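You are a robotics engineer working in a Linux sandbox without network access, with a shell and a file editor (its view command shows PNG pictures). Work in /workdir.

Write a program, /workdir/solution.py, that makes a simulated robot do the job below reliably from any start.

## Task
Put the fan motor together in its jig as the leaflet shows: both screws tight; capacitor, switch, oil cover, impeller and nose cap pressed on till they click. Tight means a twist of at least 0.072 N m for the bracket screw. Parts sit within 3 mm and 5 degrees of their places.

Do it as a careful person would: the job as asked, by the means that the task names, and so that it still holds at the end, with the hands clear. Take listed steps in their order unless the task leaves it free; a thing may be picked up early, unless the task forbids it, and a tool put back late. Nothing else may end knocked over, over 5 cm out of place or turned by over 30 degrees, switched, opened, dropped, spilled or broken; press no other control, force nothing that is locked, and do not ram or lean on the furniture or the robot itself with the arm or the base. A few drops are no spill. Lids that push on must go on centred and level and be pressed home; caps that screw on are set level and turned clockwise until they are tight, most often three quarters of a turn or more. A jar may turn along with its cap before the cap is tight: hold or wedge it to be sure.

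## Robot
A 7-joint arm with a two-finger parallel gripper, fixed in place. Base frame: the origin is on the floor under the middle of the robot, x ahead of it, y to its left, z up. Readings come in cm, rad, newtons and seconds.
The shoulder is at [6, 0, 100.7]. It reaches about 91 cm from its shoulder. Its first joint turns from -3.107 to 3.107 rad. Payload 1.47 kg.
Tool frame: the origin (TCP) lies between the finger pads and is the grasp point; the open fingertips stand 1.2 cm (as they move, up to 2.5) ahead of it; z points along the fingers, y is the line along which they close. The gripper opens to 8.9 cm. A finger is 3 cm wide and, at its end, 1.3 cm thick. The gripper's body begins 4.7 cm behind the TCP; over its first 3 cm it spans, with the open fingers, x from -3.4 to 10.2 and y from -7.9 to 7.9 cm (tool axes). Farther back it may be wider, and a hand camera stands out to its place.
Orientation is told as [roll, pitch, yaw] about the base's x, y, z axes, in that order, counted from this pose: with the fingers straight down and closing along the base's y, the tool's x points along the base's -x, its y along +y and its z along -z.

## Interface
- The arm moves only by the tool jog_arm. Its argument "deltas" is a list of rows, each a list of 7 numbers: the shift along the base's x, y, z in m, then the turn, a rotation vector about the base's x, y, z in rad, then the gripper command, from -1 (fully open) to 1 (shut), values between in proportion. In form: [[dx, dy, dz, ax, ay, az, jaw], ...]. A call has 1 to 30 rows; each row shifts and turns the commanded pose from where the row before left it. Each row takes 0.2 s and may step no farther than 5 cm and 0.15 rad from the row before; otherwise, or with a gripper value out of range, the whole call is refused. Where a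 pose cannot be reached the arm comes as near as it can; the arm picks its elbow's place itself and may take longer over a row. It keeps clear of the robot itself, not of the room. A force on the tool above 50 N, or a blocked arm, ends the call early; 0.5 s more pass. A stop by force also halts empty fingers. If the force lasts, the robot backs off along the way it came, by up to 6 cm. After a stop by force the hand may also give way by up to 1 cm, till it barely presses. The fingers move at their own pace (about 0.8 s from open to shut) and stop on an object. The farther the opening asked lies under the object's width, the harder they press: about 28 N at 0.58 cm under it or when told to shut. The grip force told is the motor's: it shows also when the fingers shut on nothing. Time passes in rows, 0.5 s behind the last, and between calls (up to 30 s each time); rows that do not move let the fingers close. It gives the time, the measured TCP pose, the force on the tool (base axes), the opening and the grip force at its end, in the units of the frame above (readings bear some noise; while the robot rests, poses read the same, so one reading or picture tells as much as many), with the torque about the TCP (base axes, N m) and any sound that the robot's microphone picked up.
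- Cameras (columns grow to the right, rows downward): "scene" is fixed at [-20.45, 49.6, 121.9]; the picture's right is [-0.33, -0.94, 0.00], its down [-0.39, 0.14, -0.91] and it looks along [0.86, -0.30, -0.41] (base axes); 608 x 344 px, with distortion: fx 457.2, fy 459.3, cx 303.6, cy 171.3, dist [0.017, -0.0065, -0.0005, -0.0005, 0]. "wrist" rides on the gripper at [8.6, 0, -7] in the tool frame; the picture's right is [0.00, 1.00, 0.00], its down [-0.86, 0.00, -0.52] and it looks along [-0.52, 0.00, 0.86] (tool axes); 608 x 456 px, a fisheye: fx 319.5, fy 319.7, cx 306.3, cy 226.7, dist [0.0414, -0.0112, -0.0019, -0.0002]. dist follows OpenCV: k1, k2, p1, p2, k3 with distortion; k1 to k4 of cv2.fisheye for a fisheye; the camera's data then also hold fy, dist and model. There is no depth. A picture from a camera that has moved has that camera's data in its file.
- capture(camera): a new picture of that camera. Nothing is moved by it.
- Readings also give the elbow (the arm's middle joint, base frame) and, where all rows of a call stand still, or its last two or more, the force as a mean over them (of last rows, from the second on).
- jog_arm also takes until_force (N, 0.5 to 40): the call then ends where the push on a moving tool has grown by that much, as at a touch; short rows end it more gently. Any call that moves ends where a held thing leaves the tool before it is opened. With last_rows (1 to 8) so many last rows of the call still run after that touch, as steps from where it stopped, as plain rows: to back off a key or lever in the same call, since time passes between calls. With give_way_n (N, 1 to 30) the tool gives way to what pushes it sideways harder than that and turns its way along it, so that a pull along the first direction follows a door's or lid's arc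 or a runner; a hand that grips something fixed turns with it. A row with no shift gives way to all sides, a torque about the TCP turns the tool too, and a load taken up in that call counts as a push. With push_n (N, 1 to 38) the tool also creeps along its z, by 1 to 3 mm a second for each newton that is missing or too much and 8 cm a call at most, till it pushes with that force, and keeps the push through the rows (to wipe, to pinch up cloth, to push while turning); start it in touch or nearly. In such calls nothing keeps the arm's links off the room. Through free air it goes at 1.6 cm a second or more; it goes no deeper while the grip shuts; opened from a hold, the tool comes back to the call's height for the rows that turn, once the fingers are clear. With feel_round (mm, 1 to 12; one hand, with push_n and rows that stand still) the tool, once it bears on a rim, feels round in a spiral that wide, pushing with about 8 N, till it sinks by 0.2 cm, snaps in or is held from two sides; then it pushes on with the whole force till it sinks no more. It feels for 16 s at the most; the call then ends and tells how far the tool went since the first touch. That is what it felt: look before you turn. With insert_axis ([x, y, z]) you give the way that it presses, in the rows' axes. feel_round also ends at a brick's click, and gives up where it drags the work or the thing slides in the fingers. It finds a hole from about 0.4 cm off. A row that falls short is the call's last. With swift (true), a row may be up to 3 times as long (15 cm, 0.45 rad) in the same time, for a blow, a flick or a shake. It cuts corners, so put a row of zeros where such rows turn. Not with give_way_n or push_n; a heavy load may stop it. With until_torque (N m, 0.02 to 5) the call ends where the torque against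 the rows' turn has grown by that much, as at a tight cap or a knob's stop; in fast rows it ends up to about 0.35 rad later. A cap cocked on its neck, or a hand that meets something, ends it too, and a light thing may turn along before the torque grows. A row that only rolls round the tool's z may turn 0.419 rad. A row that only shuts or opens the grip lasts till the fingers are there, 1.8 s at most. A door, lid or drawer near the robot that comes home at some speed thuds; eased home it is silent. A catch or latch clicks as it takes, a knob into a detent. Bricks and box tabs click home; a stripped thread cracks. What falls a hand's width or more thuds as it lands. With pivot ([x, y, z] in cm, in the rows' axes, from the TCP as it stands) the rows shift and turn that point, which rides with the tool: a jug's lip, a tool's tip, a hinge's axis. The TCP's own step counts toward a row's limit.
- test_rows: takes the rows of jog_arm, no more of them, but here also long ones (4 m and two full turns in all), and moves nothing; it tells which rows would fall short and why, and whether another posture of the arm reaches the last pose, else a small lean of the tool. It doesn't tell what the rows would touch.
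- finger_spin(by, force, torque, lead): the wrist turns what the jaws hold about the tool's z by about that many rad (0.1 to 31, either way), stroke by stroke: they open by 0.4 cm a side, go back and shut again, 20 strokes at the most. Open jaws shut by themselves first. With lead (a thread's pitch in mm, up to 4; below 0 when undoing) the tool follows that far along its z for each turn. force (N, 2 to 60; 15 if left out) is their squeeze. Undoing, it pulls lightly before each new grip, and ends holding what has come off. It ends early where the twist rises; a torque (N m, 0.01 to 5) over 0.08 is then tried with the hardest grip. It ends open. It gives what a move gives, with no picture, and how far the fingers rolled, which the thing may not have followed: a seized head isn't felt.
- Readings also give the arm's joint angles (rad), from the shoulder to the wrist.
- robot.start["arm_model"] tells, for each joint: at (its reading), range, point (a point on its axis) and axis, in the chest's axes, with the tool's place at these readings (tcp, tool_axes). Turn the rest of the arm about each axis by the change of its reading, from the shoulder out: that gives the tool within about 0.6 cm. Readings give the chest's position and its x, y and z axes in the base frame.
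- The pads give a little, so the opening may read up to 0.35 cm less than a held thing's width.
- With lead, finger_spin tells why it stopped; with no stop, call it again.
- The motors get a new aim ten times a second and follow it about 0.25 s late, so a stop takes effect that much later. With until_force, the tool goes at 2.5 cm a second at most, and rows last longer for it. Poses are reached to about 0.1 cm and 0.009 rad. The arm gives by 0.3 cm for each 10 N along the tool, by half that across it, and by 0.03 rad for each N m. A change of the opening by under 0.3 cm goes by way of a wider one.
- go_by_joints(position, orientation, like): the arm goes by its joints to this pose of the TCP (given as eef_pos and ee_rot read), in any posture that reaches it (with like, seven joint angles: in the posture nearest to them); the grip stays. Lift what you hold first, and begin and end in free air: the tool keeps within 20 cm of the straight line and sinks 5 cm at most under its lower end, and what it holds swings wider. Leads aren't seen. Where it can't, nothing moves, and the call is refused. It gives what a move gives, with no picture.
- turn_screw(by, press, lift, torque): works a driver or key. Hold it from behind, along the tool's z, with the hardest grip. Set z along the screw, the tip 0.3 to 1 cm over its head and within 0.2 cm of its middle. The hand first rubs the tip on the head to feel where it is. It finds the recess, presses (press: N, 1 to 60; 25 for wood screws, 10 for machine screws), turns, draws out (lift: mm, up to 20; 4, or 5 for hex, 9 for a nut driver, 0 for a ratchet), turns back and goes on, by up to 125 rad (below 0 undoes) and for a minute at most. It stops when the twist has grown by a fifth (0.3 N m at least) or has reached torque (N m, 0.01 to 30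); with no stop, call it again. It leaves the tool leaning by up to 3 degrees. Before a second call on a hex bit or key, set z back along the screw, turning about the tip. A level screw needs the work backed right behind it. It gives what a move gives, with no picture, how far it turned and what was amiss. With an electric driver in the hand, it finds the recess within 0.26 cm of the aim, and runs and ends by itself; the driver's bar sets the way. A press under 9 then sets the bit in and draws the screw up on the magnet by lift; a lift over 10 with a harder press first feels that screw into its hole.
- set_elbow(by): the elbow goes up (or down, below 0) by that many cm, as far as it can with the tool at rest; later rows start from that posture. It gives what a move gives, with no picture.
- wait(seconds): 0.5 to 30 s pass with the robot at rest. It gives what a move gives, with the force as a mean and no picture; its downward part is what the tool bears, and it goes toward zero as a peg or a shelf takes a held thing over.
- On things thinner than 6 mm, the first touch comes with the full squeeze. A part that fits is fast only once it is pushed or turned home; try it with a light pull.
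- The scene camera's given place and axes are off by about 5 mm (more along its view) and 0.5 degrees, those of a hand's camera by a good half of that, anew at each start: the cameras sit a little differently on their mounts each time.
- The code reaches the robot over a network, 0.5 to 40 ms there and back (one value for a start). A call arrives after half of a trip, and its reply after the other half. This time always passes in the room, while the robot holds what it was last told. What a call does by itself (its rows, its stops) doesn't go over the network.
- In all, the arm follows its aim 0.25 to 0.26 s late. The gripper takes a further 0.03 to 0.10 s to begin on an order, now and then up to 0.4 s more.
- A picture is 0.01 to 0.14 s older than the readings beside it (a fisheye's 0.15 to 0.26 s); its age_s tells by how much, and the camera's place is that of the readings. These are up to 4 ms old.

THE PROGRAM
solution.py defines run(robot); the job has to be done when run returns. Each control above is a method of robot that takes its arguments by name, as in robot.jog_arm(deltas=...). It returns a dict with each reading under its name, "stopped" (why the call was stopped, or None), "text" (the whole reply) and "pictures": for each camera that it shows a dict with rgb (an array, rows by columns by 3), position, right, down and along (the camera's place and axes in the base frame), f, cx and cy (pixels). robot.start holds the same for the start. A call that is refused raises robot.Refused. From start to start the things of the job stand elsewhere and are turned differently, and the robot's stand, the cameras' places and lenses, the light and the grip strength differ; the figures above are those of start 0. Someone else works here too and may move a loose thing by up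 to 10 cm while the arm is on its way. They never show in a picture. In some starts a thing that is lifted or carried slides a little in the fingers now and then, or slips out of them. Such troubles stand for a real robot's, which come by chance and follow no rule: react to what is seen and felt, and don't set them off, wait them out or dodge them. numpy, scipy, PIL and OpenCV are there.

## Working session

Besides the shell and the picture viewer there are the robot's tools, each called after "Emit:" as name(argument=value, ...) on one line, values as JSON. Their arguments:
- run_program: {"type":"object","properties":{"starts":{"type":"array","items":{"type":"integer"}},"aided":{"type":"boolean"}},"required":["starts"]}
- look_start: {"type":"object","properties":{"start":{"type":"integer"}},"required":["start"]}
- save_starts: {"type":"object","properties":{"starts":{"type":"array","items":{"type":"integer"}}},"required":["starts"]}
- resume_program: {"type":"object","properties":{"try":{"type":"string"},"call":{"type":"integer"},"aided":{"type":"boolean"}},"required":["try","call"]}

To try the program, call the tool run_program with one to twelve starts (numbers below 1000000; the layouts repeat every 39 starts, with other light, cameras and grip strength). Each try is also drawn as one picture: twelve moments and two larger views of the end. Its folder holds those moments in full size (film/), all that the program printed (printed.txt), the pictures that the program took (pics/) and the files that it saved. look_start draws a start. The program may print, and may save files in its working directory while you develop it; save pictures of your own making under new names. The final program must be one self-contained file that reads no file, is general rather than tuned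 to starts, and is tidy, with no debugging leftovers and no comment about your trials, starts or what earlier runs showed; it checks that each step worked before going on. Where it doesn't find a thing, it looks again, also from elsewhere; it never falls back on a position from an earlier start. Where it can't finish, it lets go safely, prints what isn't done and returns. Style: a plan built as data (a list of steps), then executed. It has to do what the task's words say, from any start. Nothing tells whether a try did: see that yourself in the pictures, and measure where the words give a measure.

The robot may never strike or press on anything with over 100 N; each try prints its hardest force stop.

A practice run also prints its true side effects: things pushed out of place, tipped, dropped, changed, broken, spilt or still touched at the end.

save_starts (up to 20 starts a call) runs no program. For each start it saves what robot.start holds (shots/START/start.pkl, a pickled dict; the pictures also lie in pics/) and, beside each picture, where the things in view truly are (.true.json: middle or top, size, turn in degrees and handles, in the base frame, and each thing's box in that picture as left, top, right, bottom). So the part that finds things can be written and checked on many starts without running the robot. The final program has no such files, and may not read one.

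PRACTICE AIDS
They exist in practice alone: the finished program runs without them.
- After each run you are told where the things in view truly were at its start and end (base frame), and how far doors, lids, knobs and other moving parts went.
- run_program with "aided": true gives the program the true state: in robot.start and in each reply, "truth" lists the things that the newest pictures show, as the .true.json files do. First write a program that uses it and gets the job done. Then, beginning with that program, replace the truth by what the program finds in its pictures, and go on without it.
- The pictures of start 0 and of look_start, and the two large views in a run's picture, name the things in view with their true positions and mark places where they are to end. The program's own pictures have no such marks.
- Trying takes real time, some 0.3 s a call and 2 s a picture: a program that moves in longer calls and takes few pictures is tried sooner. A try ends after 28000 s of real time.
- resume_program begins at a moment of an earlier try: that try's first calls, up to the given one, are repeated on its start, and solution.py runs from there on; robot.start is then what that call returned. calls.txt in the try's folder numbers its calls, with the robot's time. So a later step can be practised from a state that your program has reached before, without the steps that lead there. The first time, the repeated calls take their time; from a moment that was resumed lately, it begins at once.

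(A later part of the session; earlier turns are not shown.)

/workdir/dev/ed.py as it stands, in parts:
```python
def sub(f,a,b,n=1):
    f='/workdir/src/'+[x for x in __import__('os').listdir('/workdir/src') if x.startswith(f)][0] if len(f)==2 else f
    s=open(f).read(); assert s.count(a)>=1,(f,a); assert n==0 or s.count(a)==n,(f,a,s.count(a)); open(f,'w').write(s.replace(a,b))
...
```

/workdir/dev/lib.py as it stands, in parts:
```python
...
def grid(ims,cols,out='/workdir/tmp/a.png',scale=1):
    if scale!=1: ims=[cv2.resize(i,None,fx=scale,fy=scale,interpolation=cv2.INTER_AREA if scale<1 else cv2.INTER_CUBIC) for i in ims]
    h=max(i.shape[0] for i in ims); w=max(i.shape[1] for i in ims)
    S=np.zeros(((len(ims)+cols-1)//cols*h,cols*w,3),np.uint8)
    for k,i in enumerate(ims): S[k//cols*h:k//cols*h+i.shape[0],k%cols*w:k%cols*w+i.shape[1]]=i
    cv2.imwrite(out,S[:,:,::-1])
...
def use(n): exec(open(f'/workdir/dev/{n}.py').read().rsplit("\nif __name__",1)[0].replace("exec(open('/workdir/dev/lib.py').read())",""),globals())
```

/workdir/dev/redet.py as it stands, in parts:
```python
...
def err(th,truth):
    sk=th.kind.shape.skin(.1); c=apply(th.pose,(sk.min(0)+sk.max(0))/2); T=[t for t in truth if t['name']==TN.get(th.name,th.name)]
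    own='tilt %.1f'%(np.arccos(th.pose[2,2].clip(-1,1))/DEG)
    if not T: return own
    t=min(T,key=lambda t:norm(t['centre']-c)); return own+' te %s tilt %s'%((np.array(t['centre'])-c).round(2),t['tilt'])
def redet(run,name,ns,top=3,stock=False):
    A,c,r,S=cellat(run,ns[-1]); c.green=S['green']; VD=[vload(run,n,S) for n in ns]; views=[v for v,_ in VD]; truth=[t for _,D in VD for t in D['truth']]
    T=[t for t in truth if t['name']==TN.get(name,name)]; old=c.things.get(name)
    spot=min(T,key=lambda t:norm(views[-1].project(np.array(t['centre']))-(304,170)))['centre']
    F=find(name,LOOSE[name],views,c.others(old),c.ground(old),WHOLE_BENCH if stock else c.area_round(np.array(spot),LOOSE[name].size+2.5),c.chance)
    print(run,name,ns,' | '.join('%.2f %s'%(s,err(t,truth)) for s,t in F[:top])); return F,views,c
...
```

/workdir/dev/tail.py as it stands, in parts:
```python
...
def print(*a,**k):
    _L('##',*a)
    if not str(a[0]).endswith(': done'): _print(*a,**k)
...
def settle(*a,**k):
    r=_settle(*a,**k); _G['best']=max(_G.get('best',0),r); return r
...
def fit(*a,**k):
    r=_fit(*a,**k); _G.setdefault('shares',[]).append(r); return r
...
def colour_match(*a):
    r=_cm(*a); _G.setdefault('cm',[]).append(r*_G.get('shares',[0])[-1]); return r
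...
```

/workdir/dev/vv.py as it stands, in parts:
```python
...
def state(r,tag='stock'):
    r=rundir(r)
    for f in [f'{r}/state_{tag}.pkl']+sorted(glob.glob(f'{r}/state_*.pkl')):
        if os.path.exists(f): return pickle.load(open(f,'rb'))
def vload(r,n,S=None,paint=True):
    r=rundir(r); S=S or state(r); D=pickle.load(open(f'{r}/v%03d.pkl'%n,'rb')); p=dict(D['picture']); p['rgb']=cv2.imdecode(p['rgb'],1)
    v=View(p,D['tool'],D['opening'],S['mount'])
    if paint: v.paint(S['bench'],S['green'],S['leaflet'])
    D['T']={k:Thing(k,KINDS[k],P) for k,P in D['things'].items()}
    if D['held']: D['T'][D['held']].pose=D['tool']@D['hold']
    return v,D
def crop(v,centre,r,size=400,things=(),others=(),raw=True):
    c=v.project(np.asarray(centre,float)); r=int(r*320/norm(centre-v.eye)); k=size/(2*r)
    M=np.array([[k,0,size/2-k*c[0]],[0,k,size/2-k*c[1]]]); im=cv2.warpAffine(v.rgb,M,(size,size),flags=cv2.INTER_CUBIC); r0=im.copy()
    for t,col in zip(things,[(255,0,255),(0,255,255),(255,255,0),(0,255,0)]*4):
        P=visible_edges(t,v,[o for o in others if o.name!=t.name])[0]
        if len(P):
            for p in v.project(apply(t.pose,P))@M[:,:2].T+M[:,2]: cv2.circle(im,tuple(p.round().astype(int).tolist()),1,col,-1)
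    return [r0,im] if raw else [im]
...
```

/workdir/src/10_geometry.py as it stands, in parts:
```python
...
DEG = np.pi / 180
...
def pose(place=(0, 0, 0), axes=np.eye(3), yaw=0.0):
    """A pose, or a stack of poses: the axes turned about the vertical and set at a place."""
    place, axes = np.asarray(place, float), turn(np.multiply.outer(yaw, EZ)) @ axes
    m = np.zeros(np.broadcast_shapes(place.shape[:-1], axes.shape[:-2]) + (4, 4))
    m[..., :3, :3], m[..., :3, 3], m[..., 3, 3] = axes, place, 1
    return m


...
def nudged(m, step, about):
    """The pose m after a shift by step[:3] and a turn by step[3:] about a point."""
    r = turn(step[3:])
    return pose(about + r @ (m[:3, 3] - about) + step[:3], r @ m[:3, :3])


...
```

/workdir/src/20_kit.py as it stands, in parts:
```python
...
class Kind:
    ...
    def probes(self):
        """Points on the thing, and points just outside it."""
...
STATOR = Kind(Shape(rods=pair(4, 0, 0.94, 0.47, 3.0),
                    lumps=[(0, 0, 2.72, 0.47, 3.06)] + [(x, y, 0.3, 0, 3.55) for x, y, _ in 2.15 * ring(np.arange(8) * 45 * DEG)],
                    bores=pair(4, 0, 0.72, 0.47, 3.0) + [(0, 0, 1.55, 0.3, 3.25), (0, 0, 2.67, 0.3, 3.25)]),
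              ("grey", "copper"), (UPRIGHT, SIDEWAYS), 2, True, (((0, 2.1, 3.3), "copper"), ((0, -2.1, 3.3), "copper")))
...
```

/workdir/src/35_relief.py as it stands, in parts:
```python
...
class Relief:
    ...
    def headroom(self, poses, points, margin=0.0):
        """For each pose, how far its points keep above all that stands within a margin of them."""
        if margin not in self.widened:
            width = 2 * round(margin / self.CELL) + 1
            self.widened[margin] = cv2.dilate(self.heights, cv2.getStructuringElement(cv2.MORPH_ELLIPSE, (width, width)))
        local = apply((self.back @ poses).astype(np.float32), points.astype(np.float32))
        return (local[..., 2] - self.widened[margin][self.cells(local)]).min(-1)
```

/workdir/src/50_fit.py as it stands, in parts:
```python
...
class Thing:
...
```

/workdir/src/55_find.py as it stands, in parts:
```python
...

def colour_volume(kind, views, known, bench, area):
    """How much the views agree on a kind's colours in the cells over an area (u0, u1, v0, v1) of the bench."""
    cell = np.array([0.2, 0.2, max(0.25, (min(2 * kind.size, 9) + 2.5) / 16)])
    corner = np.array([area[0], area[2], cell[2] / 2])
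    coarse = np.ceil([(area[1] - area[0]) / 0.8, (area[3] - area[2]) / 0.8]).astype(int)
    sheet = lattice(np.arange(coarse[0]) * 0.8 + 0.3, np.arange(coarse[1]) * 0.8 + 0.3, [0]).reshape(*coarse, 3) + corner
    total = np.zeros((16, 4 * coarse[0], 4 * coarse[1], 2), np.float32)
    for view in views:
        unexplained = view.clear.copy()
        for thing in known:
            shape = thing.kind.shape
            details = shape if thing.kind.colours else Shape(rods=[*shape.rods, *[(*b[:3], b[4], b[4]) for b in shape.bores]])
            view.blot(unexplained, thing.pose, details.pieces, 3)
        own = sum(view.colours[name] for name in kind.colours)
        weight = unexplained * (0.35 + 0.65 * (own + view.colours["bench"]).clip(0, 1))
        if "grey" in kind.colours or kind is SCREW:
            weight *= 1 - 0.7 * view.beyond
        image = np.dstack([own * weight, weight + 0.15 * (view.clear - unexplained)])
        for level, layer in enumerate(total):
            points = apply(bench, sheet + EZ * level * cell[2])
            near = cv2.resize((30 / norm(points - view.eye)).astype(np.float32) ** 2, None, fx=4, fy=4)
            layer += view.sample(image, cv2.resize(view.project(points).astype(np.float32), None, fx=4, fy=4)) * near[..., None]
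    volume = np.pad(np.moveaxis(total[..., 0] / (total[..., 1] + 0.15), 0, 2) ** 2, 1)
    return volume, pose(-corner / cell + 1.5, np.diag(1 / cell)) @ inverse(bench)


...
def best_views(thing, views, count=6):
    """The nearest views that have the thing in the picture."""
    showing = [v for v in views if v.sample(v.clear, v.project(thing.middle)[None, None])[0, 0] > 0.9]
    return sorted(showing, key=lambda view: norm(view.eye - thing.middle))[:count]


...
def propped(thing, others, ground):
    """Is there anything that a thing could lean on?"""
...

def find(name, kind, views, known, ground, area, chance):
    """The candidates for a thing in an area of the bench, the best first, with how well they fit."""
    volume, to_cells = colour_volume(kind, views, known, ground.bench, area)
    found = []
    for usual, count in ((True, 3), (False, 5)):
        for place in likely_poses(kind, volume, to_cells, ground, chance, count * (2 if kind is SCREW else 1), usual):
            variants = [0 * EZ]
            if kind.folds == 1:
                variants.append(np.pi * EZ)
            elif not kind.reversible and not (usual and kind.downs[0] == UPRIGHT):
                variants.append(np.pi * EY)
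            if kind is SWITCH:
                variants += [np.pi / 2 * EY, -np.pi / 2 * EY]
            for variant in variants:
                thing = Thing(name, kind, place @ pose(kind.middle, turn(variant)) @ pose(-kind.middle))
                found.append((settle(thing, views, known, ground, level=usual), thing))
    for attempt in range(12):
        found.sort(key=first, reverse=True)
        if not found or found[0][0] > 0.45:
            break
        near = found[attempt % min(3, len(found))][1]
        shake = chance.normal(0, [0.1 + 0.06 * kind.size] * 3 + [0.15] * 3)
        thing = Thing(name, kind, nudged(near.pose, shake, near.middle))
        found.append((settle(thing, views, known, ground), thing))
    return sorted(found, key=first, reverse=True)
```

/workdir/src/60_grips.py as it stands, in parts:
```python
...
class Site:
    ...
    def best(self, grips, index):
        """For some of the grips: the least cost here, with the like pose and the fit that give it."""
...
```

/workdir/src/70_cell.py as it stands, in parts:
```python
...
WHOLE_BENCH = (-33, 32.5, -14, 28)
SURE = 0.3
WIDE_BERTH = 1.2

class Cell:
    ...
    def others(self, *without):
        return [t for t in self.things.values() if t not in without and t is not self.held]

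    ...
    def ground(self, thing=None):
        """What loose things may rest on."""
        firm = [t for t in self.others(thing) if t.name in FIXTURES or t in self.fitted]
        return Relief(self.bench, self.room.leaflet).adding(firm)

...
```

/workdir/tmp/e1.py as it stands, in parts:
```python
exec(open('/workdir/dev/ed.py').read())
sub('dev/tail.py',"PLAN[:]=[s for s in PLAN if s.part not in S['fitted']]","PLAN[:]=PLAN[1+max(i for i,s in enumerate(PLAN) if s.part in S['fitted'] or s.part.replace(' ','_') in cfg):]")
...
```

```bash
cd /workdir; cat > tmp/t1.py <<'E'
exec(open('/workdir/dev/lib.py').read())
use('vv')
S=state('043_start7'); ims=[]
for n in (60,61,62,63,67,68,69,70):
    v,D=vload('043_start7',n,S,paint=False)
    t=[t for t in D['truth'] if t['name']=='wound stator']
    if n==60: print(t)
    c=np.array(t[0]['centre']) if t else D['T']['stator'].middle
    ims+=crop(v,c,7,300,[],[],raw=False)
grid(ims,4)
E
python tmp/t1.py; cat dev/lib.py | head -60; cat src/40_view.py
```

```text
[{'name': 'wound stator', 'centre': [36.6, 38.0, 76.4], 'size': [9.9, 5.6, 3.6], 'yaw': 175.0, 'tilt': 16, 'foot_top_z': [73.2, 79.6]}]
import glob,pickle,sys,time,os,json
for _f in sorted(glob.glob('/workdir/src/*.py')): exec(compile(open(_f).read(),_f,'exec'))
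np.set_printoptions(suppress=True,precision=3,linewidth=200)
def grid(ims,cols,out='/workdir/tmp/a.png',scale=1):
    if scale!=1: ims=[cv2.resize(i,None,fx=scale,fy=scale,interpolation=cv2.INTER_AREA if scale<1 else cv2.INTER_CUBIC) for i in ims]
    h=max(i.shape[0] for i in ims); w=max(i.shape[1] for i in ims)
    S=np.zeros(((len(ims)+cols-1)//cols*h,cols*w,3),np.uint8)
    for k,i in enumerate(ims): S[k//cols*h:k//cols*h+i.shape[0],k%cols*w:k%cols*w+i.shape[1]]=i
    cv2.imwrite(out,S[:,:,::-1])
def toolof(D): return pose(D['eef_pos'],Rotation.from_euler('xyz',D['ee_rot']).as_matrix()@Arm.READINGS)
def viewof(D,mount=np.eye(4)): return View(D['pictures']['wrist'],toolof(D),D['gripper_width'],mount)
def survey(s): return pickle.load(open(sorted(glob.glob(f'/workdir/runs/*_start{s}/survey.pkl'))[-1],'rb'))
S15=[0,1,2,3,4,6,10,13,16,18,20,22,29,33,37]
def loaded(s):
    B,st,out=survey(s); m,fp=pickle.load(open(f'/workdir/tmp/cal{s}.pkl','rb'))
    return [viewof(D,m) for D in out],fp,out
def mosaic(views,J,z=0,box=(-42,38,-16,28),ppc=8):
    us=np.arange(box[0],box[1],1/ppc); vs=np.arange(box[3],box[2],-1/ppc); P=apply(J,lattice(vs,us,[z])[:,[1,0,2]]).reshape(len(vs),len(us),3)
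    tot=0;cnt=1e-30
    for v in views:
        im,seen=v.flatten(v.rgb.astype(np.float32),P); w=(seen>.99)*np.exp(-norm((P-v.eye)[...,:2])**2/20.,dtype=np.float64)+(seen>.99)*1e-25; tot=tot+im*w[...,None]; cnt=cnt+w
    return np.ascontiguousarray((tot/cnt[...,None]).astype(np.uint8))
def use(n): exec(open(f'/workdir/dev/{n}.py').read().rsplit("\nif __name__",1)[0].replace("exec(open('/workdir/dev/lib.py').read())",""),globals())


# ---------------------------------------------------------------- pictures

class View:
    """A picture, with the camera's pose and the hand that stands in its way."""

    def __init__(self, picture, tool=None, opening=WIDE_OPEN, mount=np.eye(4)):
        self.rgb, self.tool, self.fingers = picture["rgb"], tool, fingers(round(opening, 1))
        self.focal = np.array([picture["f"], picture.get("fy", picture["f"])])
        self.centre = np.array([picture["cx"], picture["cy"]])
        self.lens, self.fisheye = picture.get("dist", np.zeros(5)), picture.get("model") == "fisheye"
        axes = Rotation.from_matrix(np.transpose([picture[k] for k in ("right", "down", "along")])).as_matrix()
        self.nominal = pose(picture["position"], axes) if tool is None else tool @ LENS
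        self.pose = self.nominal @ mount

    @property
    def eye(self):
        return self.pose[:3, 3]

    def project(self, points):
        """Pixels of points; those far off the axis land outside the picture."""
        local = (points - self.eye) @ self.pose[:3, :3]
        radius = np.hypot(local[..., 0], local[..., 1]) + 1e-9
        angle, k = np.arctan2(radius, local[..., 2]), self.lens
        if self.fisheye:
            square = angle.clip(0, 1.3) ** 2
            spread = angle * (1 + square * (k[0] + square * (k[1] + square * (k[2] + square * k[3]))))
        else:
            flat = np.tan(angle.clip(0, 1.0))
            spread = flat * (1 + k[0] * flat ** 2 + k[1] * flat ** 4)
        return local[..., :2] * (spread / radius)[..., None] * self.focal + self.centre

    @staticmethod
    def sample(image, pixels, method=cv2.INTER_LINEAR):
        pixels = pixels.astype(np.float32)
        return cv2.remap(image, pixels[..., 0], pixels[..., 1], method)

    def shows(self, pixels):
        """Which pixels lie in the picture's sharp part, above the gripper's body?"""
        height, width = self.rgb.shape[:2]
        inside = (pixels > 5).all(-1) & (pixels < (width - 6, height * (0.89 if self.fisheye else 0.98))).all(-1)
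        return inside & (norm((pixels - self.centre) / self.focal) < 1.08)

    def unhidden(self, points, things):
        """The indices of the points that are in the picture, with neither a finger nor a thing before them."""
        kept = np.flatnonzero(self.shows(self.project(points)) & (points[:, 2] > TABLE - 0.15))
        middle = points.mean(0)
        ray, size = unit(middle - self.eye), norm(points - middle).max()
        screens = [(self.fingers, self.tool)] + [(thing.kind.shape, thing.pose) for thing in things
                                                 if norm(cross(thing.middle - self.eye, ray)) < thing.kind.size + size]
        for shape, place in screens:
            back = inverse(place)
            kept = kept[~shape.hides(apply(back, points[kept]), apply(back, self.eye))]
        return kept

    @cached_property
    def tones(self):
        """The picture with dark parts and colours brought out, for finding edges."""
        root = np.sqrt(cv2.GaussianBlur(self.rgb.astype(np.float32), (0, 0), 0.6) + 10)
        return 2 * root - root.mean(-1, keepdims=True)

    @cached_property
    def clear(self):
        """1 where a pixel shows the room, 0 where it shows the hand."""
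        height, width = self.rgb.shape[:2]
        mask = self.shows(np.stack(np.meshgrid(np.arange(width), np.arange(height)), -1)).astype(np.uint8)
        if self.tool is not None:
            self.blot(mask, self.tool, self.fingers.pieces, 9)
        return mask.astype(np.float32)

    def blot(self, mask, place, pieces, rim):
        """Clears the pixels of a mask that convex pieces cover, and a rim round them."""
        for piece in pieces:
            pixels = self.project(apply(place, (piece[:, None] + piece).reshape(-1, 3) / 2))
            outline = cv2.convexHull(pixels.round().astype(np.int32))
            cv2.fillConvexPoly(mask, outline, 0)
            cv2.polylines(mask, [outline], True, 0, rim)

    @cached_property
    def logs(self):
        """Per pixel: log brightness, log red over green and log blue over green."""
        red, green, blue = np.log(cv2.GaussianBlur(self.rgb.astype(np.float32), (0, 0), 0.8) + 6).transpose(2, 0, 1)
        return np.stack([(red + green + blue) / 3, red - green, blue - green], -1)

    def paint(self, bench, green, leaflet):
        """Works out how likely each pixel is of each colour, given the bench top's own green."""
        hue, odds = self.logs[..., 1:] - green[1:].astype(np.float32), {}
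        grain = 0.012 * np.exp(green[0] - self.logs[..., 0]).astype(np.float32)
        for name, (start, end, spread) in PALETTE.items():
            start, way = np.float32(start), np.float32(end) - np.float32(start)
            off = hue - start - ((hue - start) @ way / (way @ way)).clip(0, 1)[..., None] * way
            odds[name] = (1 + (off ** 2).sum(-1) / (4 * (spread ** 2 + grain ** 2))) ** -4
        total = sum(odds.values()) + 1e-3
        self.colours = {name: value / total for name, value in odds.items()}
        top = np.ones(total.shape, np.uint8)
        for u, row in lattice(np.arange(BENCH_RIGHT, -50, -5), range(8)):
            tile = lattice((u - 5, u), (row / 8, (row + 1) / 8), (0,))
            tile[:, 1] = BENCH_FRONT + tile[:, 1] * (leaflet[0] + leaflet[1] * tile[:, 0] - BENCH_FRONT)
            self.blot(top, bench, [tile], 1)
        self.beyond = top.astype(np.float32)
        unusual = 0
        for width in (17, 31):
            usual = np.log(cv2.medianBlur(self.rgb, width).astype(np.float32) + 6)
            odd = self.logs - np.stack([usual.mean(-1), usual[..., 0] - usual[..., 1], usual[..., 2] - usual[..., 1]], -1)
            unusual = np.maximum(unusual, (norm(odd * np.float32([1, 3, 3])) / 0.25 - 0.4).clip(0, 1))
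        pale = self.colours["grey"] + 0.5 * (self.colours["bench"] + self.colours["wood"] + self.colours["copper"])
        self.colours["speck"] = cv2.GaussianBlur(unusual * pale, (0, 0), 1.0)
        self.colours["grey"] *= 1 - 0.55 * self.beyond * (1 - 0.6 * unusual)

    def flatten(self, image, points):
        """An image's values at a sheet of points, and how much they count."""
        pixels = self.project(points)
        return self.sample(image, pixels), self.sample(self.clear, pixels)

    def nearest_edges(self, points, tangents, reach):
        """For points on edges: how many pixels off the picture's edge lies, how sure that is,
        and how that offset changes as the point moves."""
        pixels = self.project(points)
        slopes = np.stack([self.project(points + 0.01 * axis) - pixels for axis in np.eye(3)], -1) / 0.01
        along = unit((slopes @ tangents[..., None])[..., 0])
        across = along[:, ::-1] * (-1, 1)
        half = max(2, int(2.5 * reach))
        steps = np.arange(-half - 1, half + 1.01, 0.5)
        line = pixels[:, None] + across[:, None] * steps[:, None]
        profile = sum(self.sample(self.tones, line + k * along[:, None], cv2.INTER_CUBIC) for k in (-1, 0, 1)) / 3
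        change = norm(profile[:, 2:] - profile[:, :-2])
        before, here, after, steps = change[:, :-2], change[:, 1:-1], change[:, 2:], steps[2:-2]
        merit = ((here >= after) & (here > before)) * here.clip(0, 1) * np.exp(-0.5 * (steps / reach) ** 2)
        best = np.arange(len(points)), merit.argmax(1)
        offset = steps[best[1]] + 0.25 * (before - after)[best] / (before - 2 * here + after)[best].clip(None, -1e-6)
        weight = (merit[best] > 0) * ((here[best] - 0.12) / 0.5).clip(0, 1)
        return offset.clip(-half, half), weight, (across[:, None] @ slopes)[:, 0]
```

View /workdir/tmp/a.png

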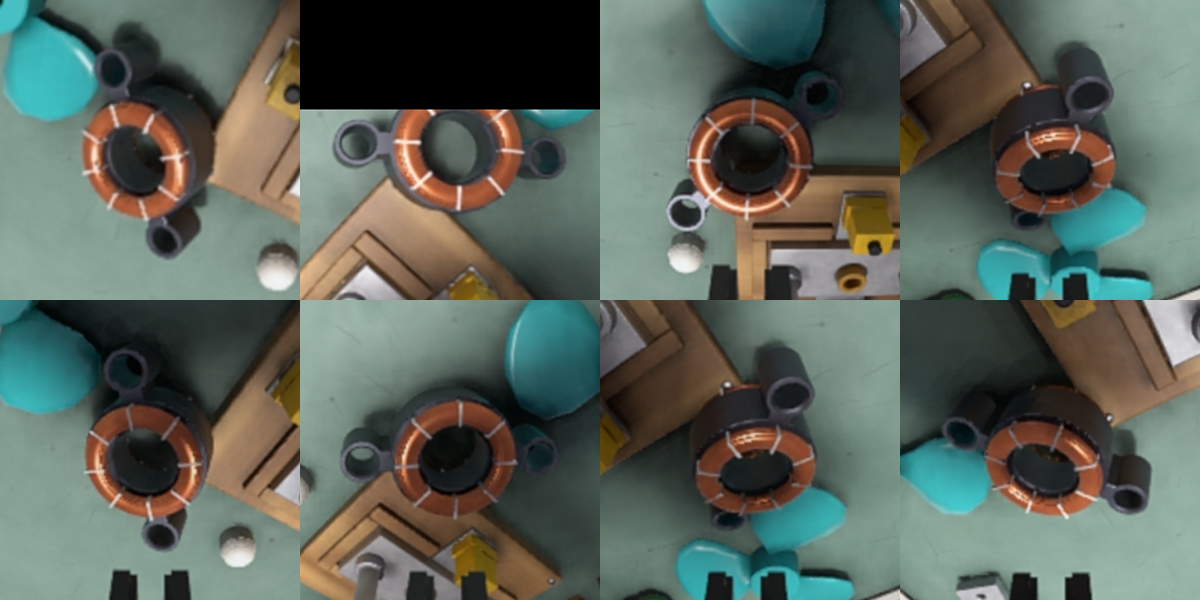

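```bash
cd /workdir; cat > tmp/t1.py <<'E'
exec(open('/workdir/dev/lib.py').read())
use('redet')
ims=[]
for ns in ([60,61,62,63],[67,68,69,70],[64,65,66]):
    F,views,c=redet('043_start7','stator',ns)
    s,t=F[0]; oth=c.others(c.things['stator'])
    tt=Thing('stator',STATOR,t.pose); sh=fit([tt],views,oth,(.3,.3,.3,.1,.1,.1)); print('share',sh,'colour',colour_match(tt,views,oth),propped(tt,oth,c.ground()),c.ground().headroom(tt.pose,STATOR.probes[0]*.7+STATOR.middle*.3))
    for v in views[:4]: ims+=crop(v,t.middle,6,300,[t],oth,raw=False)
grid(ims[:8],4)
E
python tmp/t1.py; grep -h 'examine stator' runs/04[23]*/log.txt runs/039*/log.txt | grep True | cut -c1-120
```

```text
043_start7 stator [60, 61, 62, 63] 0.17 tilt 0.0 te [-0.37 -0.09  0.62] tilt 16 | 0.16 tilt 0.0 te [0.16 0.18 0.62] tilt 16 | 0.14 tilt 0.0 te [-0.32 -0.33  0.62] tilt 16
share 0.26542201565057283 colour 0.6181959773620825 True 0.8214574
043_start7 stator [67, 68, 69, 70] 0.12 tilt 0.0 te [-0.34  0.1   0.62] tilt 16 | 0.11 tilt 0.0 te [-0.36 -0.25  0.62] tilt 16 | 0.11 tilt 0.0 te [-0.01  0.15  0.62] tilt 16
share 0.20301127730212035 colour 0.546754896371749 True 0.76799804
043_start7 stator [64, 65, 66] 0.16 tilt 0.0 te [0.42 0.05 0.62] tilt 16 | 0.14 tilt 0.0 te [-1.04  0.    0.63] tilt 16 | 0.13 tilt 0.0 te [-0.77  0.34  0.63] tilt 16
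share 0.21761809901187296 colour 0.6281975391875081 True 0.8345573
  [309] examine stator v65 True 0.34 [-25.91   0.34   1.77] tilt 0.0 truth-est [-0.03  0.01  0.02] tilt 0
  [48] examine stator v16 True 0.30 [-18.86  10.88   1.77] tilt 0.0 truth-est [-0.01 -0.04  0.02] tilt 0
  [309] examine stator v71 True 0.30 [-18.89  10.9    1.77] tilt 0.0 truth-est [-0.01 -0.07  0.02] tilt 0
  [47] examine stator v15 True 0.37 [-23.69   9.08   1.77] tilt 0.0 truth-est [-0.    0.03  0.02] tilt 0
  [296] examine stator v61 True 0.37 [-23.68   9.08   1.77] tilt 0.0 truth-est [-0.01  0.04  0.02] tilt 0
  [45] examine stator v15 True 0.32 [-15.67  10.21   1.77] tilt 0.0 truth-est [0.04 0.03 0.02] tilt 0
  [305] examine stator v55 True 0.30 [-15.63  10.22   1.77] tilt 0.0 truth-est [0.02 0.04 0.03] tilt 0
  [312] examine stator v72 True 0.34 [-25.91   0.34   1.77] tilt 0.0 truth-est [-0.04  0.02  0.03] tilt 0
  [274] examine stator v63 True 0.32 [-18.83  10.91   1.77] tilt 0.0 truth-est [-0.04 -0.05  0.02] tilt 0
  [295] examine stator v60 True 0.31 [-16.54  18.     1.77] tilt 0.0 truth-est [0.   0.   0.02] tilt 0
  [265] examine stator v56 True 0.31 [-14.88  12.     1.77] tilt 0.0 truth-est [-0.02  0.    0.02] tilt 0
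  [1006] examine stator v287 True 0.20 [-6.05  8.68  2.23] tilt 14.3 truth-est [ 0.09 -0.    0.17] tilt 16
  [45] examine stator v15 True 0.35 [-15.66  10.19   1.77] tilt 0.0 truth-est [0.04 0.04 0.03] tilt 0
  [298] examine stator v63 True 0.36 [-15.66  10.19   1.77] tilt 0.0 truth-est [0.04 0.04 0.03] tilt 0
  [296] examine stator v66 True 0.26 [-18.85  10.89   1.77] tilt 0.0 truth-est [-0.03 -0.05  0.02] tilt 0
  [244] examine stator v53 True 0.33 [-16.47  10.29   1.77] tilt 0.0 truth-est [0.05 0.06 0.02] tilt 0
  [302] examine stator v57 True 0.34 [-14.72  13.37   1.77] tilt 0.0 truth-est [0.02 0.03 0.02] tilt 0
```

View /workdir/tmp/a.png

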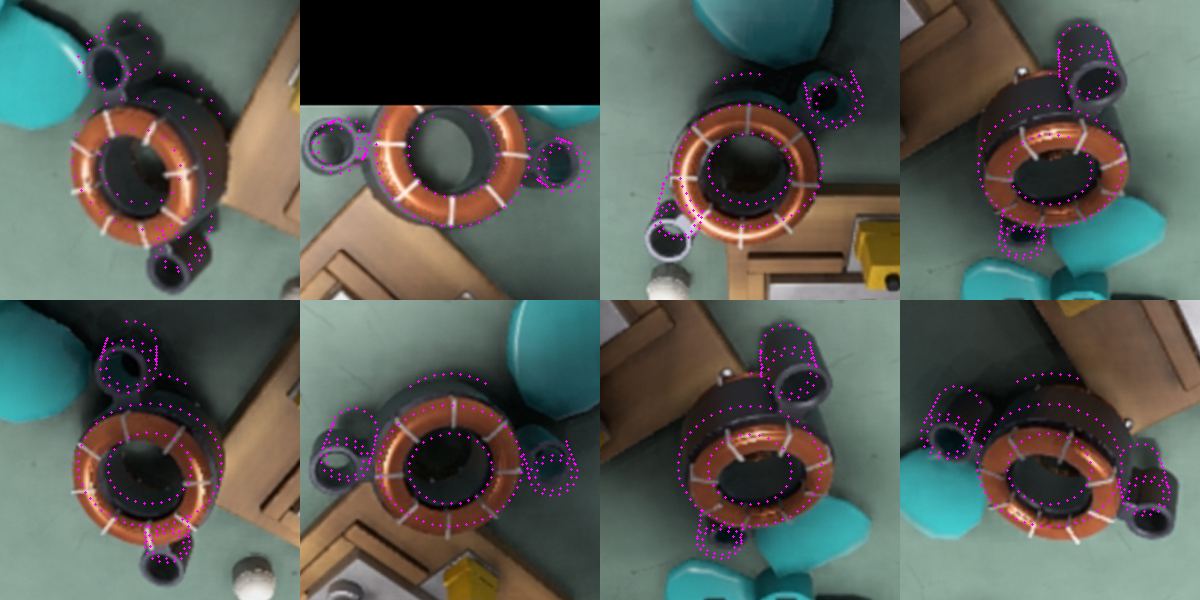

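```bash
cd /workdir; cat > tmp/t1.py <<'E'
exec(open('/workdir/dev/lib.py').read())
use('redet')
for ns in ([60,61],[60,61,62,63],[67,68,69,70]):
    F,views,c=redet('043_start7','stator',ns)
    truth=vload('043_start7',60)[1]['truth']
    s,t=F[0]; oth=c.others(c.things['stator']); g=c.ground()
    for R in ((3,2,2,1.5,1,1),(6,4,3,2,1.5,1),(8,6,4,3,3,2,2,1.5,1),(12,8,6,4,3,2,2,1.5,1)):
        ch=np.random.default_rng(1); out=[]; t0=time.time()
        for k in range(12):
            shake = ch.normal(0, [0.1 + 0.06 * STATOR.size] * 3 + [0.15] * 3)
            th=Thing('stator',STATOR,nudged(t.pose,shake,t.middle)); sc=settle(th,views,oth,g,R); out.append('%.2f/%d'%(sc,np.arccos(th.pose[2,2].clip(-1,1))/DEG))
        print(R,'%.1fs'%(time.time()-t0),' '.join(out))
E
python tmp/t1.py
```

```text
043_start7 stator [60, 61] 0.13 tilt 0.0 te [ 1.72 -1.59  0.62] tilt 16 | 0.12 tilt 0.0 te [ 0.5  -0.78  0.62] tilt 16 | 0.11 tilt 15.7 te [ 0.3  -0.33  0.6 ] tilt 16
(3, 2, 2, 1.5, 1, 1) 0.2s 0.09/0 0.10/0 0.10/0 0.12/0 0.04/0 0.11/0 0.07/0 0.08/0 0.09/0 0.11/0 0.12/0 0.08/0
(6, 4, 3, 2, 1.5, 1) 0.2s 0.10/0 0.10/0 0.10/0 0.12/0 0.05/0 0.12/0 0.06/0 0.08/0 0.08/0 0.12/0 0.11/0 0.03/14
(8, 6, 4, 3, 3, 2, 2, 1.5, 1) 0.3s 0.08/15 0.11/0 0.10/0 0.07/13 0.04/0 0.11/0 0.06/16 0.08/0 0.09/0 0.12/0 0.08/14 0.03/15
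(12, 8, 6, 4, 3, 2, 2, 1.5, 1) 0.3s 0.08/15 0.11/0 0.10/0 0.13/0 0.05/0 0.12/0 0.06/17 0.08/0 0.10/0 0.12/0 0.11/16 0.03/16
043_start7 stator [60, 61, 62, 63] 0.17 tilt 0.0 te [-0.37 -0.09  0.62] tilt 16 | 0.16 tilt 0.0 te [0.16 0.18 0.62] tilt 16 | 0.14 tilt 0.0 te [-0.32 -0.33  0.62] tilt 16
(3, 2, 2, 1.5, 1, 1) 0.7s 0.10/14 0.17/0 0.17/0 0.13/0 0.03/0 0.05/16 0.09/0 0.13/0 0.15/0 0.11/0 0.18/0 0.14/0
(6, 4, 3, 2, 1.5, 1) 0.7s 0.11/15 0.17/0 0.17/0 0.13/0 0.09/0 0.06/14 0.09/0 0.14/0 0.15/0 0.11/0 0.18/0 0.15/0
(8, 6, 4, 3, 3, 2, 2, 1.5, 1) 1.0s 0.16/0 0.17/0 0.17/0 0.15/0 0.10/0 0.06/13 0.12/0 0.16/0 0.17/0 0.12/0 0.18/0 0.17/0
(12, 8, 6, 4, 3, 2, 2, 1.5, 1) 1.2s 0.16/0 0.17/0 0.17/0 0.17/0 0.10/0 0.09/0 0.12/0 0.18/0 0.15/14 0.13/0 0.13/14 0.18/0
043_start7 stator [67, 68, 69, 70] 0.12 tilt 0.0 te [-0.34  0.1   0.62] tilt 16 | 0.11 tilt 0.0 te [-0.36 -0.25  0.62] tilt 16 | 0.11 tilt 0.0 te [-0.01  0.15  0.62] tilt 16
(3, 2, 2, 1.5, 1, 1) 0.7s 0.11/14 0.15/0 0.12/0 0.12/0 0.03/0 0.05/18 0.09/0 0.08/0 0.12/0 0.08/0 0.12/0 0.13/0
(6, 4, 3, 2, 1.5, 1) 0.7s 0.11/14 0.14/0 0.13/0 0.13/0 0.02/0 0.05/17 0.09/0 0.08/0 0.13/0 0.08/0 0.09/14 0.13/0
(8, 6, 4, 3, 3, 2, 2, 1.5, 1) 1.0s 0.13/14 0.14/0 0.12/0 0.13/0 0.03/0 0.05/16 0.08/0 0.09/0 0.12/14 0.08/0 0.10/14 0.13/0
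(12, 8, 6, 4, 3, 2, 2, 1.5, 1) 1.1s 0.19/14 0.16/10 0.13/0 0.13/0 0.03/0 0.05/16 0.08/0 0.08/0 0.13/14 0.09/0 0.11/14 0.13/0
```

```bash
cd /workdir; sed -n 95,261p src/10_geometry.py
```

```text
    return pose(m[..., :3, 3] + by, m[..., :3, :3])


def nudged(m, step, about):
    """The pose m after a shift by step[:3] and a turn by step[3:] about a point."""
    r = turn(step[3:])
    return pose(about + r @ (m[:3, 3] - about) + step[:3], r @ m[:3, :3])


def between(a, b, shares):
    """Poses on the straight way from pose a to pose b."""
    return pose(a[:3, 3] + np.outer(shares, b[:3, 3] - a[:3, 3]), turn(np.outer(shares, turn_between(a, b))) @ a[:3, :3])


def heading(m):
    return np.arctan2(m[..., 1, 0], m[..., 0, 0])


def roll_pitch_yaw(axes):
    yaw = heading(axes)
    rest = turn(-yaw * EZ) @ axes
    return np.array([np.arctan2(-rest[1, 2], rest[1, 1]), np.arctan2(-rest[2, 0], rest[0, 0]), yaw])


def ring(angles):
    return np.stack([np.cos(angles), np.sin(angles), np.zeros_like(angles)], -1)


def fractions(length, spacing):
    count = max(1, round(length / spacing))
    return (np.arange(count) + 0.5) / count


def span(a, b, spacing):
    return np.linspace(a, b, int(np.ceil(abs(b - a) / spacing)) + 1)


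def lattice(*axes):
    return np.stack(np.meshgrid(*axes, indexing="ij"), -1).reshape(-1, len(axes))


def mirrored(boxes, axis=0):
    """The boxes and their mirror images."""
    boxes = np.array(boxes, float).reshape(-1, 3, 2)
    other = boxes.copy()
    other[:, axis] = -boxes[:, axis, ::-1]
    return np.concatenate([boxes, other]).reshape(-1, 6).tolist()


class Shape:
    """A solid of boxes (x0, x1, y0, y1, z0, z1), rods along z (x, y, radius, z0, z1), balls (z, radius)
    and thin sheets (their outlines). Bores are rods that only add edges, lumps are rods without edges."""

    def __init__(self, boxes=(), rods=(), bores=(), lumps=(), balls=(), sheets=()):
        self.boxes = np.array(boxes, float).reshape(-1, 3, 2)
        self.rods, self.crisp = np.array([*rods, *lumps], float).reshape(-1, 5), rods
        self.bores, self.balls, self.sheets = bores, balls, sheets

    def distance(self, points):
        """The signed distance of points from the solid, sheets apart."""
        p = points[..., None, :]
        x, y, radius, z0, z1 = self.rods.T
        beyond = [np.maximum(self.boxes[:, :, 0] - p, p - self.boxes[:, :, 1]),
                  np.stack([np.hypot(p[..., 0] - x, p[..., 1] - y) - radius,
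                            np.maximum(z0 - p[..., 2], p[..., 2] - z1)], -1)]
        found = [norm(d.clip(0)) + d.max(-1).clip(None, 0) for d in beyond]
        return np.concatenate(found + [norm(p - z * EZ) - r for z, r in self.balls], -1).min(-1)

    def hides(self, points, eye):
        """Which of the points does the solid hide from the eye?"""
        p = points[:, None, :]
        d = np.where(np.abs(eye - p) < 1e-9, 1e-9, eye - p)
        a, b = (self.boxes[:, :, 0] - p) / d, (self.boxes[:, :, 1] - p) / d
        hidden = (np.minimum(a, b).max(-1).clip(0) < np.maximum(a, b).min(-1).clip(None, 1)).any(1)
        off, flat = p[..., :2] - self.rods[:, :2], d[..., :2]
        aa, ab = (flat ** 2).sum(-1), (off * flat).sum(-1)
        root = np.sqrt((ab ** 2 - aa * ((off ** 2).sum(-1) - self.rods[:, 2] ** 2)).clip(0))
        a, b = (self.rods[:, 3] - p[..., 2]) / d[..., 2], (self.rods[:, 4] - p[..., 2]) / d[..., 2]
        hidden |= (np.maximum((-ab - root) / aa, np.minimum(a, b)).clip(0)
                   < np.minimum((-ab + root) / aa, np.maximum(a, b)).clip(None, 1)).any(1)
        p, d = p[:, 0], d[:, 0]
        for z, radius in self.balls:
            nearest = (((z * EZ - p) * d).sum(1) / (d * d).sum(1)).clip(0, 1)
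            hidden |= norm(p + nearest[:, None] * d - z * EZ) < radius
        for outline in self.sheets:
            middle = outline.mean(0)
            normal = np.linalg.svd(outline - middle)[2][2]
            meet = p + (((middle - p) @ normal) / (d @ normal))[:, None] * d
            sides = cross(np.roll(outline, -1, 0) - outline, meet[:, None] - outline) @ normal
            hidden |= ((sides > 0).all(1) | (sides < 0).all(1)) & (((meet - p) * unit(d)).sum(1) > 0.4)
        return hidden

    @cache
    def creases(self, spacing):
        found = []
        for box, axis, sj, sk in product(self.boxes, range(3), (0, 1), (0, 1)):
            j, k = (axis + 1) % 3, (axis + 2) % 3
            length = box[axis, 1] - box[axis, 0]
            along = box[axis, 0] + length * fractions(length, spacing)
            p, out = np.empty((len(along), 3)), np.zeros(3)
            p[:, axis], p[:, j], p[:, k] = along, box[j, sj], box[k, sk]
            out[j], out[k] = 2 * sj - 1, 2 * sk - 1
            found.append((p, np.eye(3)[axis], out))
        for rounds, sign in ((self.crisp, 1), (self.bores, -0.2)):
            for x, y, radius, z0, z1 in rounds:
                out = ring(2 * np.pi * fractions(max(2 * np.pi * radius, 8 * spacing), spacing))
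                found += [(out * radius + (x, y, z), cross(EZ, out), out * sign + EZ * up)
                          for z, up in ((z0, -1), (z1, 1))]
        for outline in self.sheets:
            found += [(a + fractions(norm(b - a), spacing)[:, None] * (b - a), unit(b - a), 0 * EZ)
                      for a, b in zip(outline[:-1], outline[1:])]
        return self._joined(found)

    @staticmethod
    def _joined(found):
        return [np.concatenate([np.broadcast_to(f[i], f[0].shape) for f in found]) for i in range(3)]

    def edges(self, eye, spacing):
        """Points on the edges and outlines that the eye sees, and the edges' directions there."""
        found = [self.creases(spacing)]
        for x, y, radius, z0, z1 in self.crisp:
            towards = np.arctan2(eye[1] - y, eye[0] - x)
            half = np.arccos(min(1, radius / (np.hypot(eye[0] - x, eye[1] - y) + 1e-9)))
            heights = z0 + (z1 - z0) * fractions(z1 - z0, spacing)
            found += [(out * radius + (x, y, 0) + heights[:, None] * EZ, EZ, out)
                      for out in ring(towards + np.array([-half, half]))]
        for z, radius in self.balls:
            ray = eye - z * EZ
            sine = min(1, radius / norm(ray))
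            round_it = ring(2 * np.pi * fractions(2 * np.pi * radius, spacing)) @ shortest_turn(EZ, ray).T
            out = round_it * np.sqrt(1 - sine ** 2) + unit(ray) * sine
            found.append((out * radius + z * EZ, cross(unit(ray), round_it), out))
        points, tangents, out = self._joined(found)
        seen = ~self.hides(points + 0.02 * out, eye)
        return points[seen], tangents[seen], out[seen]

    @cache
    def skin(self, spacing):
        """Points spread over the surface, corners and rims included."""
        def circle(radius, x, y, z):
            count = max(2 * np.pi * radius, 6 * spacing) if radius > 0 else 0
            return ring(2 * np.pi * fractions(count, spacing)) * radius + (x, y, z)

        found = []
        for box in self.boxes:
            p = lattice(*[span(*side, spacing) for side in box])
            found.append(p[((p == box[:, 0]) | (p == box[:, 1])).any(1)])
        for x, y, radius, z0, z1 in self.rods:
            found += [circle(radius, x, y, z) for z in span(z0, z1, spacing)]
            found += [circle(r, x, y, z) for r in span(0, radius, spacing)[:-1] for z in (z0, z1)]
        for z, radius in self.balls:
            found += [circle(radius * np.sin(a), 0, 0, z + radius * np.cos(a))
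                      for a in span(0, np.pi, spacing / radius)]
        for outline in self.sheets:
            rim = np.concatenate([np.linspace(a, b, int(norm(b - a) / spacing) + 2)[:-1]
                                  for a, b in zip(outline, np.roll(outline, -1, 0))])
            found += [rim + t * (outline.mean(0) - rim) for t in span(0, 0.97, spacing / 3)]
        points = np.concatenate(found)
        return points[self.distance(points) > -0.02]

    @cached_property
    def pieces(self):
        """Clouds of points whose convex hulls make up the shape."""
        circle = ring(np.arange(12) * 30 * DEG)
        return ([lattice(*box) for box in self.boxes] + list(self.sheets)
                + [np.r_[circle * r + (x, y, z0), circle * r + (x, y, z1)] for x, y, r, z0, z1 in self.rods]
                + [Shape(balls=[ball]).skin(0.5) for ball in self.balls])
```

```bash
cd /workdir; cat > tmp/t1.py <<'E'
exec(open('/workdir/dev/lib.py').read())
use('redet')
F,views,c=redet('043_start7','stator',[60,61,62,63,67,68,69,70][2:])
s,t=F[0]; oth=c.others(c.things['stator']); g=c.ground(); ch=np.random.default_rng(1); best=(0,None); truth=vload('043_start7',60)[1]['truth']
for k in range(40):
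    base=best[1] if k>15 else t
    th=Thing('stator',STATOR,nudged(base.pose,ch.normal(0,[.3]*3+[.12]*3),base.middle)); sh=fit([th],views,oth,(.5,.5,.5,.25,.25,.3),(12,8,6,4,3,2,2,1.5,1,1))
    if sh>best[0]: best=(sh,th)
th=best[1]; print(best[0],colour_match(th,views,oth),err(th,truth),settle(Thing('stator',STATOR,th.pose),views,oth,g)); pickle.dump(th.pose,open('tmp/st7.pkl','wb'))
ims=[]
for v in views: ims+=crop(v,th.middle,5.5,400,[th],oth,raw=False)
grid(ims,3)
E
python tmp/t1.py
```

```text
043_start7 stator [62, 63, 67, 68, 69, 70] 0.20 tilt 10.6 te [ 0.01 -0.01 -0.03] tilt 16 | 0.15 tilt 23.2 te [0.15 0.28 0.29] tilt 16 | 0.15 tilt 26.5 te [ 0.1   0.17 -0.12] tilt 16
0.43005973910108025 0.6893913835016455 tilt 15.2 te [ 0.02 -0.04 -0.01] tilt 16 0.2591752266775036
```

View /workdir/tmp/a.png

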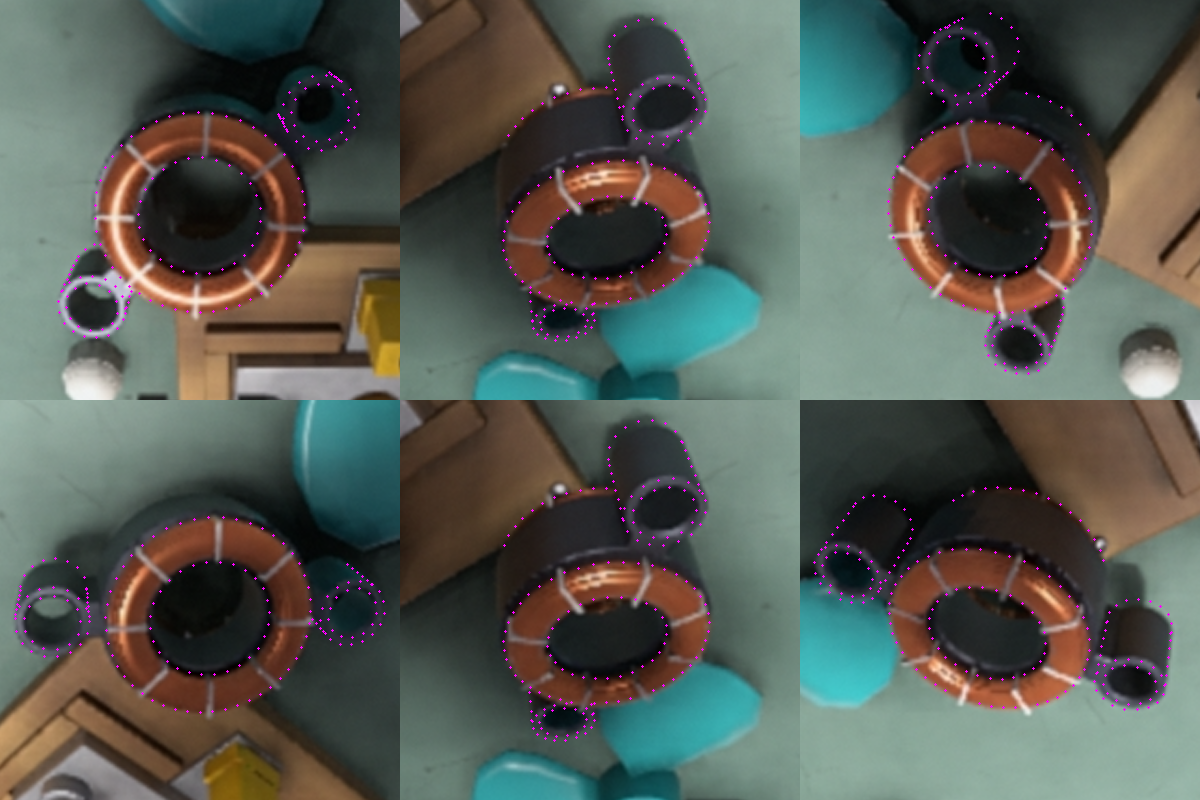

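```bash
cd /workdir; cat dev/ed.py; cp -r src tmp/src_ctx8; python - <<'E'
exec(open('/workdir/dev/ed.py').read())
sub('55','''def find(name, kind''','''def shaken(thing, views, others, chance):
    """The pose near a thing's own, leaning or not, whose edges the views bear out best."""
    views, best = best_views(thing, views, 4), (0, thing)
    for _ in range(24):
        shake = chance.normal(0, [0.1 + 0.04 * thing.kind.size] * 3 + [0.12] * 3)
        trial = Thing(thing.name, thing.kind, nudged(best[1].pose, shake, best[1].middle))
        reaches = np.array([3, 2, 1.5, 1, 0.8, 0.5, 0.5, 0, 0]) * min(4, thing.kind.size)
        best = max(best, (fit([trial], views, others, (0.5, 0.5, 0.5, 0.25, 0.25, 0.3), reaches.clip(1)), trial), key=first)
    return best[1]


def find(name, kind''')
sub('55','''        found.append((settle(thing, views, known, ground), thing))
    return sorted(''','''        found.append((settle(thing, views, known, ground), thing))
    score, near = max(found, key=first, default=(0, None))
    if 0.2 * SURE < score < SURE:
        thing = shaken(near, views, known, chance)
        found.append((settle(thing, views, known, ground), thing))
    return sorted(''')
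sub('55','''def colour_volume(''','''SURE = 0.3      # a thing that fits the views so well is beyond doubt


def colour_volume(''')
sub('70','SURE = 0.3\n','')
E
cat > tmp/t1.py <<'E'
exec(open('/workdir/dev/lib.py').read())
use('redet')
for ns in ([60,61],[60,61,62],[60,61,62,63],[64,65,66],[67,68],[67,68,69,70],[71,72,73,74],[133,134],[133,134,135,136]):
    t0=time.time(); F,views,c=redet('043_start7','stator',ns,top=2); print('   %.1fs'%(time.time()-t0))
E
python tmp/t1.py; cat dev/regress.py; cat dev/par.sh; nproc
```

```text
def sub(f,a,b,n=1):
    f='/workdir/src/'+[x for x in __import__('os').listdir('/workdir/src') if x.startswith(f)][0] if len(f)==2 else f
    s=open(f).read(); assert s.count(a)>=1,(f,a); assert n==0 or s.count(a)==n,(f,a,s.count(a)); open(f,'w').write(s.replace(a,b))
def cut(f,a,b,new):
    f='/workdir/src/'+[x for x in __import__('os').listdir('/workdir/src') if x.startswith(f)][0] if len(f)==2 else f
    s=open(f).read(); assert s.count(a)==1,(a,s.count(a)); i=s.index(a); j=s.index(b,i+1) if b else len(s); open(f,'w').write(s[:i]+new+s[j:])
043_start7 stator [60, 61] 0.13 tilt 0.0 te [ 1.72 -1.59  0.62] tilt 16 | 0.12 tilt 0.0 te [ 0.5  -0.78  0.62] tilt 16
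   1.8s
043_start7 stator [60, 61, 62] 0.26 tilt 14.8 te [-0.01 -0.04 -0.02] tilt 16 | 0.17 tilt 0.0 te [ 0.09 -0.04  0.63] tilt 16
   2.8s
043_start7 stator [60, 61, 62, 63] 0.28 tilt 15.1 te [ 0.01 -0.05 -0.01] tilt 16 | 0.17 tilt 0.0 te [-0.37 -0.09  0.62] tilt 16
   4.1s
043_start7 stator [64, 65, 66] 0.16 tilt 0.0 te [0.42 0.05 0.62] tilt 16 | 0.14 tilt 0.0 te [-1.04  0.    0.63] tilt 16
   2.7s
043_start7 stator [67, 68] 0.13 tilt 0.0 te [0.97 0.15 0.63] tilt 16 | 0.11 tilt 0.0 te [ 0.95 -0.62  0.63] tilt 16
   2.5s
043_start7 stator [67, 68, 69, 70] 0.25 tilt 15.3 te [ 0.03 -0.04 -0.01] tilt 16 | 0.12 tilt 0.0 te [-0.34  0.1   0.62] tilt 16
   5.3s
043_start7 stator [71, 72, 73, 74] 0.26 tilt 15.2 te [ 0.02 -0.04 -0.03] tilt 16 | 0.14 tilt 0.0 te [ 0.08 -0.03  0.62] tilt 16
   4.5s
043_start7 stator [133, 134] 0.26 tilt 14.5 te [-0.01 -0.02  0.  ] tilt 16 | 0.19 tilt 0.0 te [ 0.14 -0.44  0.62] tilt 16
   2.2s
043_start7 stator [133, 134, 135, 136] 0.24 tilt 15.1 te [ 0.01 -0.06 -0.01] tilt 16 | 0.16 tilt 0.0 te [-0.29 -0.11  0.62] tilt 16
   4.7s
exec(open('/workdir/dev/lib.py').read())
use('redet')
import re
run=sys.argv[1]; seen={}; out=[]
for l in open(rundir(run)+'/log.txt'):
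    m=re.search(r'examine (.*) v(\d+) (True|False) ([\d.]+)',l)
    if not m: continue
    name,n=m[1],int(m[2]); seen[name]=seen.get(name,0)+1
    if seen[name]>4: continue
    A,c,r,S=cellat(run,n); VD=[vload(run,k,S) for k in (n-1,n)]; views=[v for v,_ in VD]; truth=[t for _,D in VD for t in D['truth']]
    spot=apply(c.bench,np.array(re.search(r'[\d.]+ \[(.*?)\]',l[l.index('examine'):])[1].split(),float)); old=c.things.get(name); t0=time.time()
    F=find(name,LOOSE[name],views,c.others(old),c.ground(old),c.area_round(spot,LOOSE[name].size+2.5),c.chance)
    s,t=F[0]; e=err(t,truth); mm=re.search(r'tilt ([\d.]+) te \[(.*)\] tilt (\d+)',e)
    good=mm and norm(np.array(mm[2].split(),float))<.22 and abs(float(mm[1])-int(mm[3]))<3.5
    out.append('%s%.2f'%(name[:3],s) if good else '\n   BAD %s v%d %.2f(was %s) %s\n   '%(name,n,s,m[4],e))
print(run,' '.join(out).replace('0.','.'))
#!/bin/bash
# usage: par.sh script args...  (two processes)
s=$1; shift; export OMP_NUM_THREADS=1 OPENBLAS_NUM_THREADS=1
printf "%s\n" "$@" | xargs -P2 -n1 python $s
2
```

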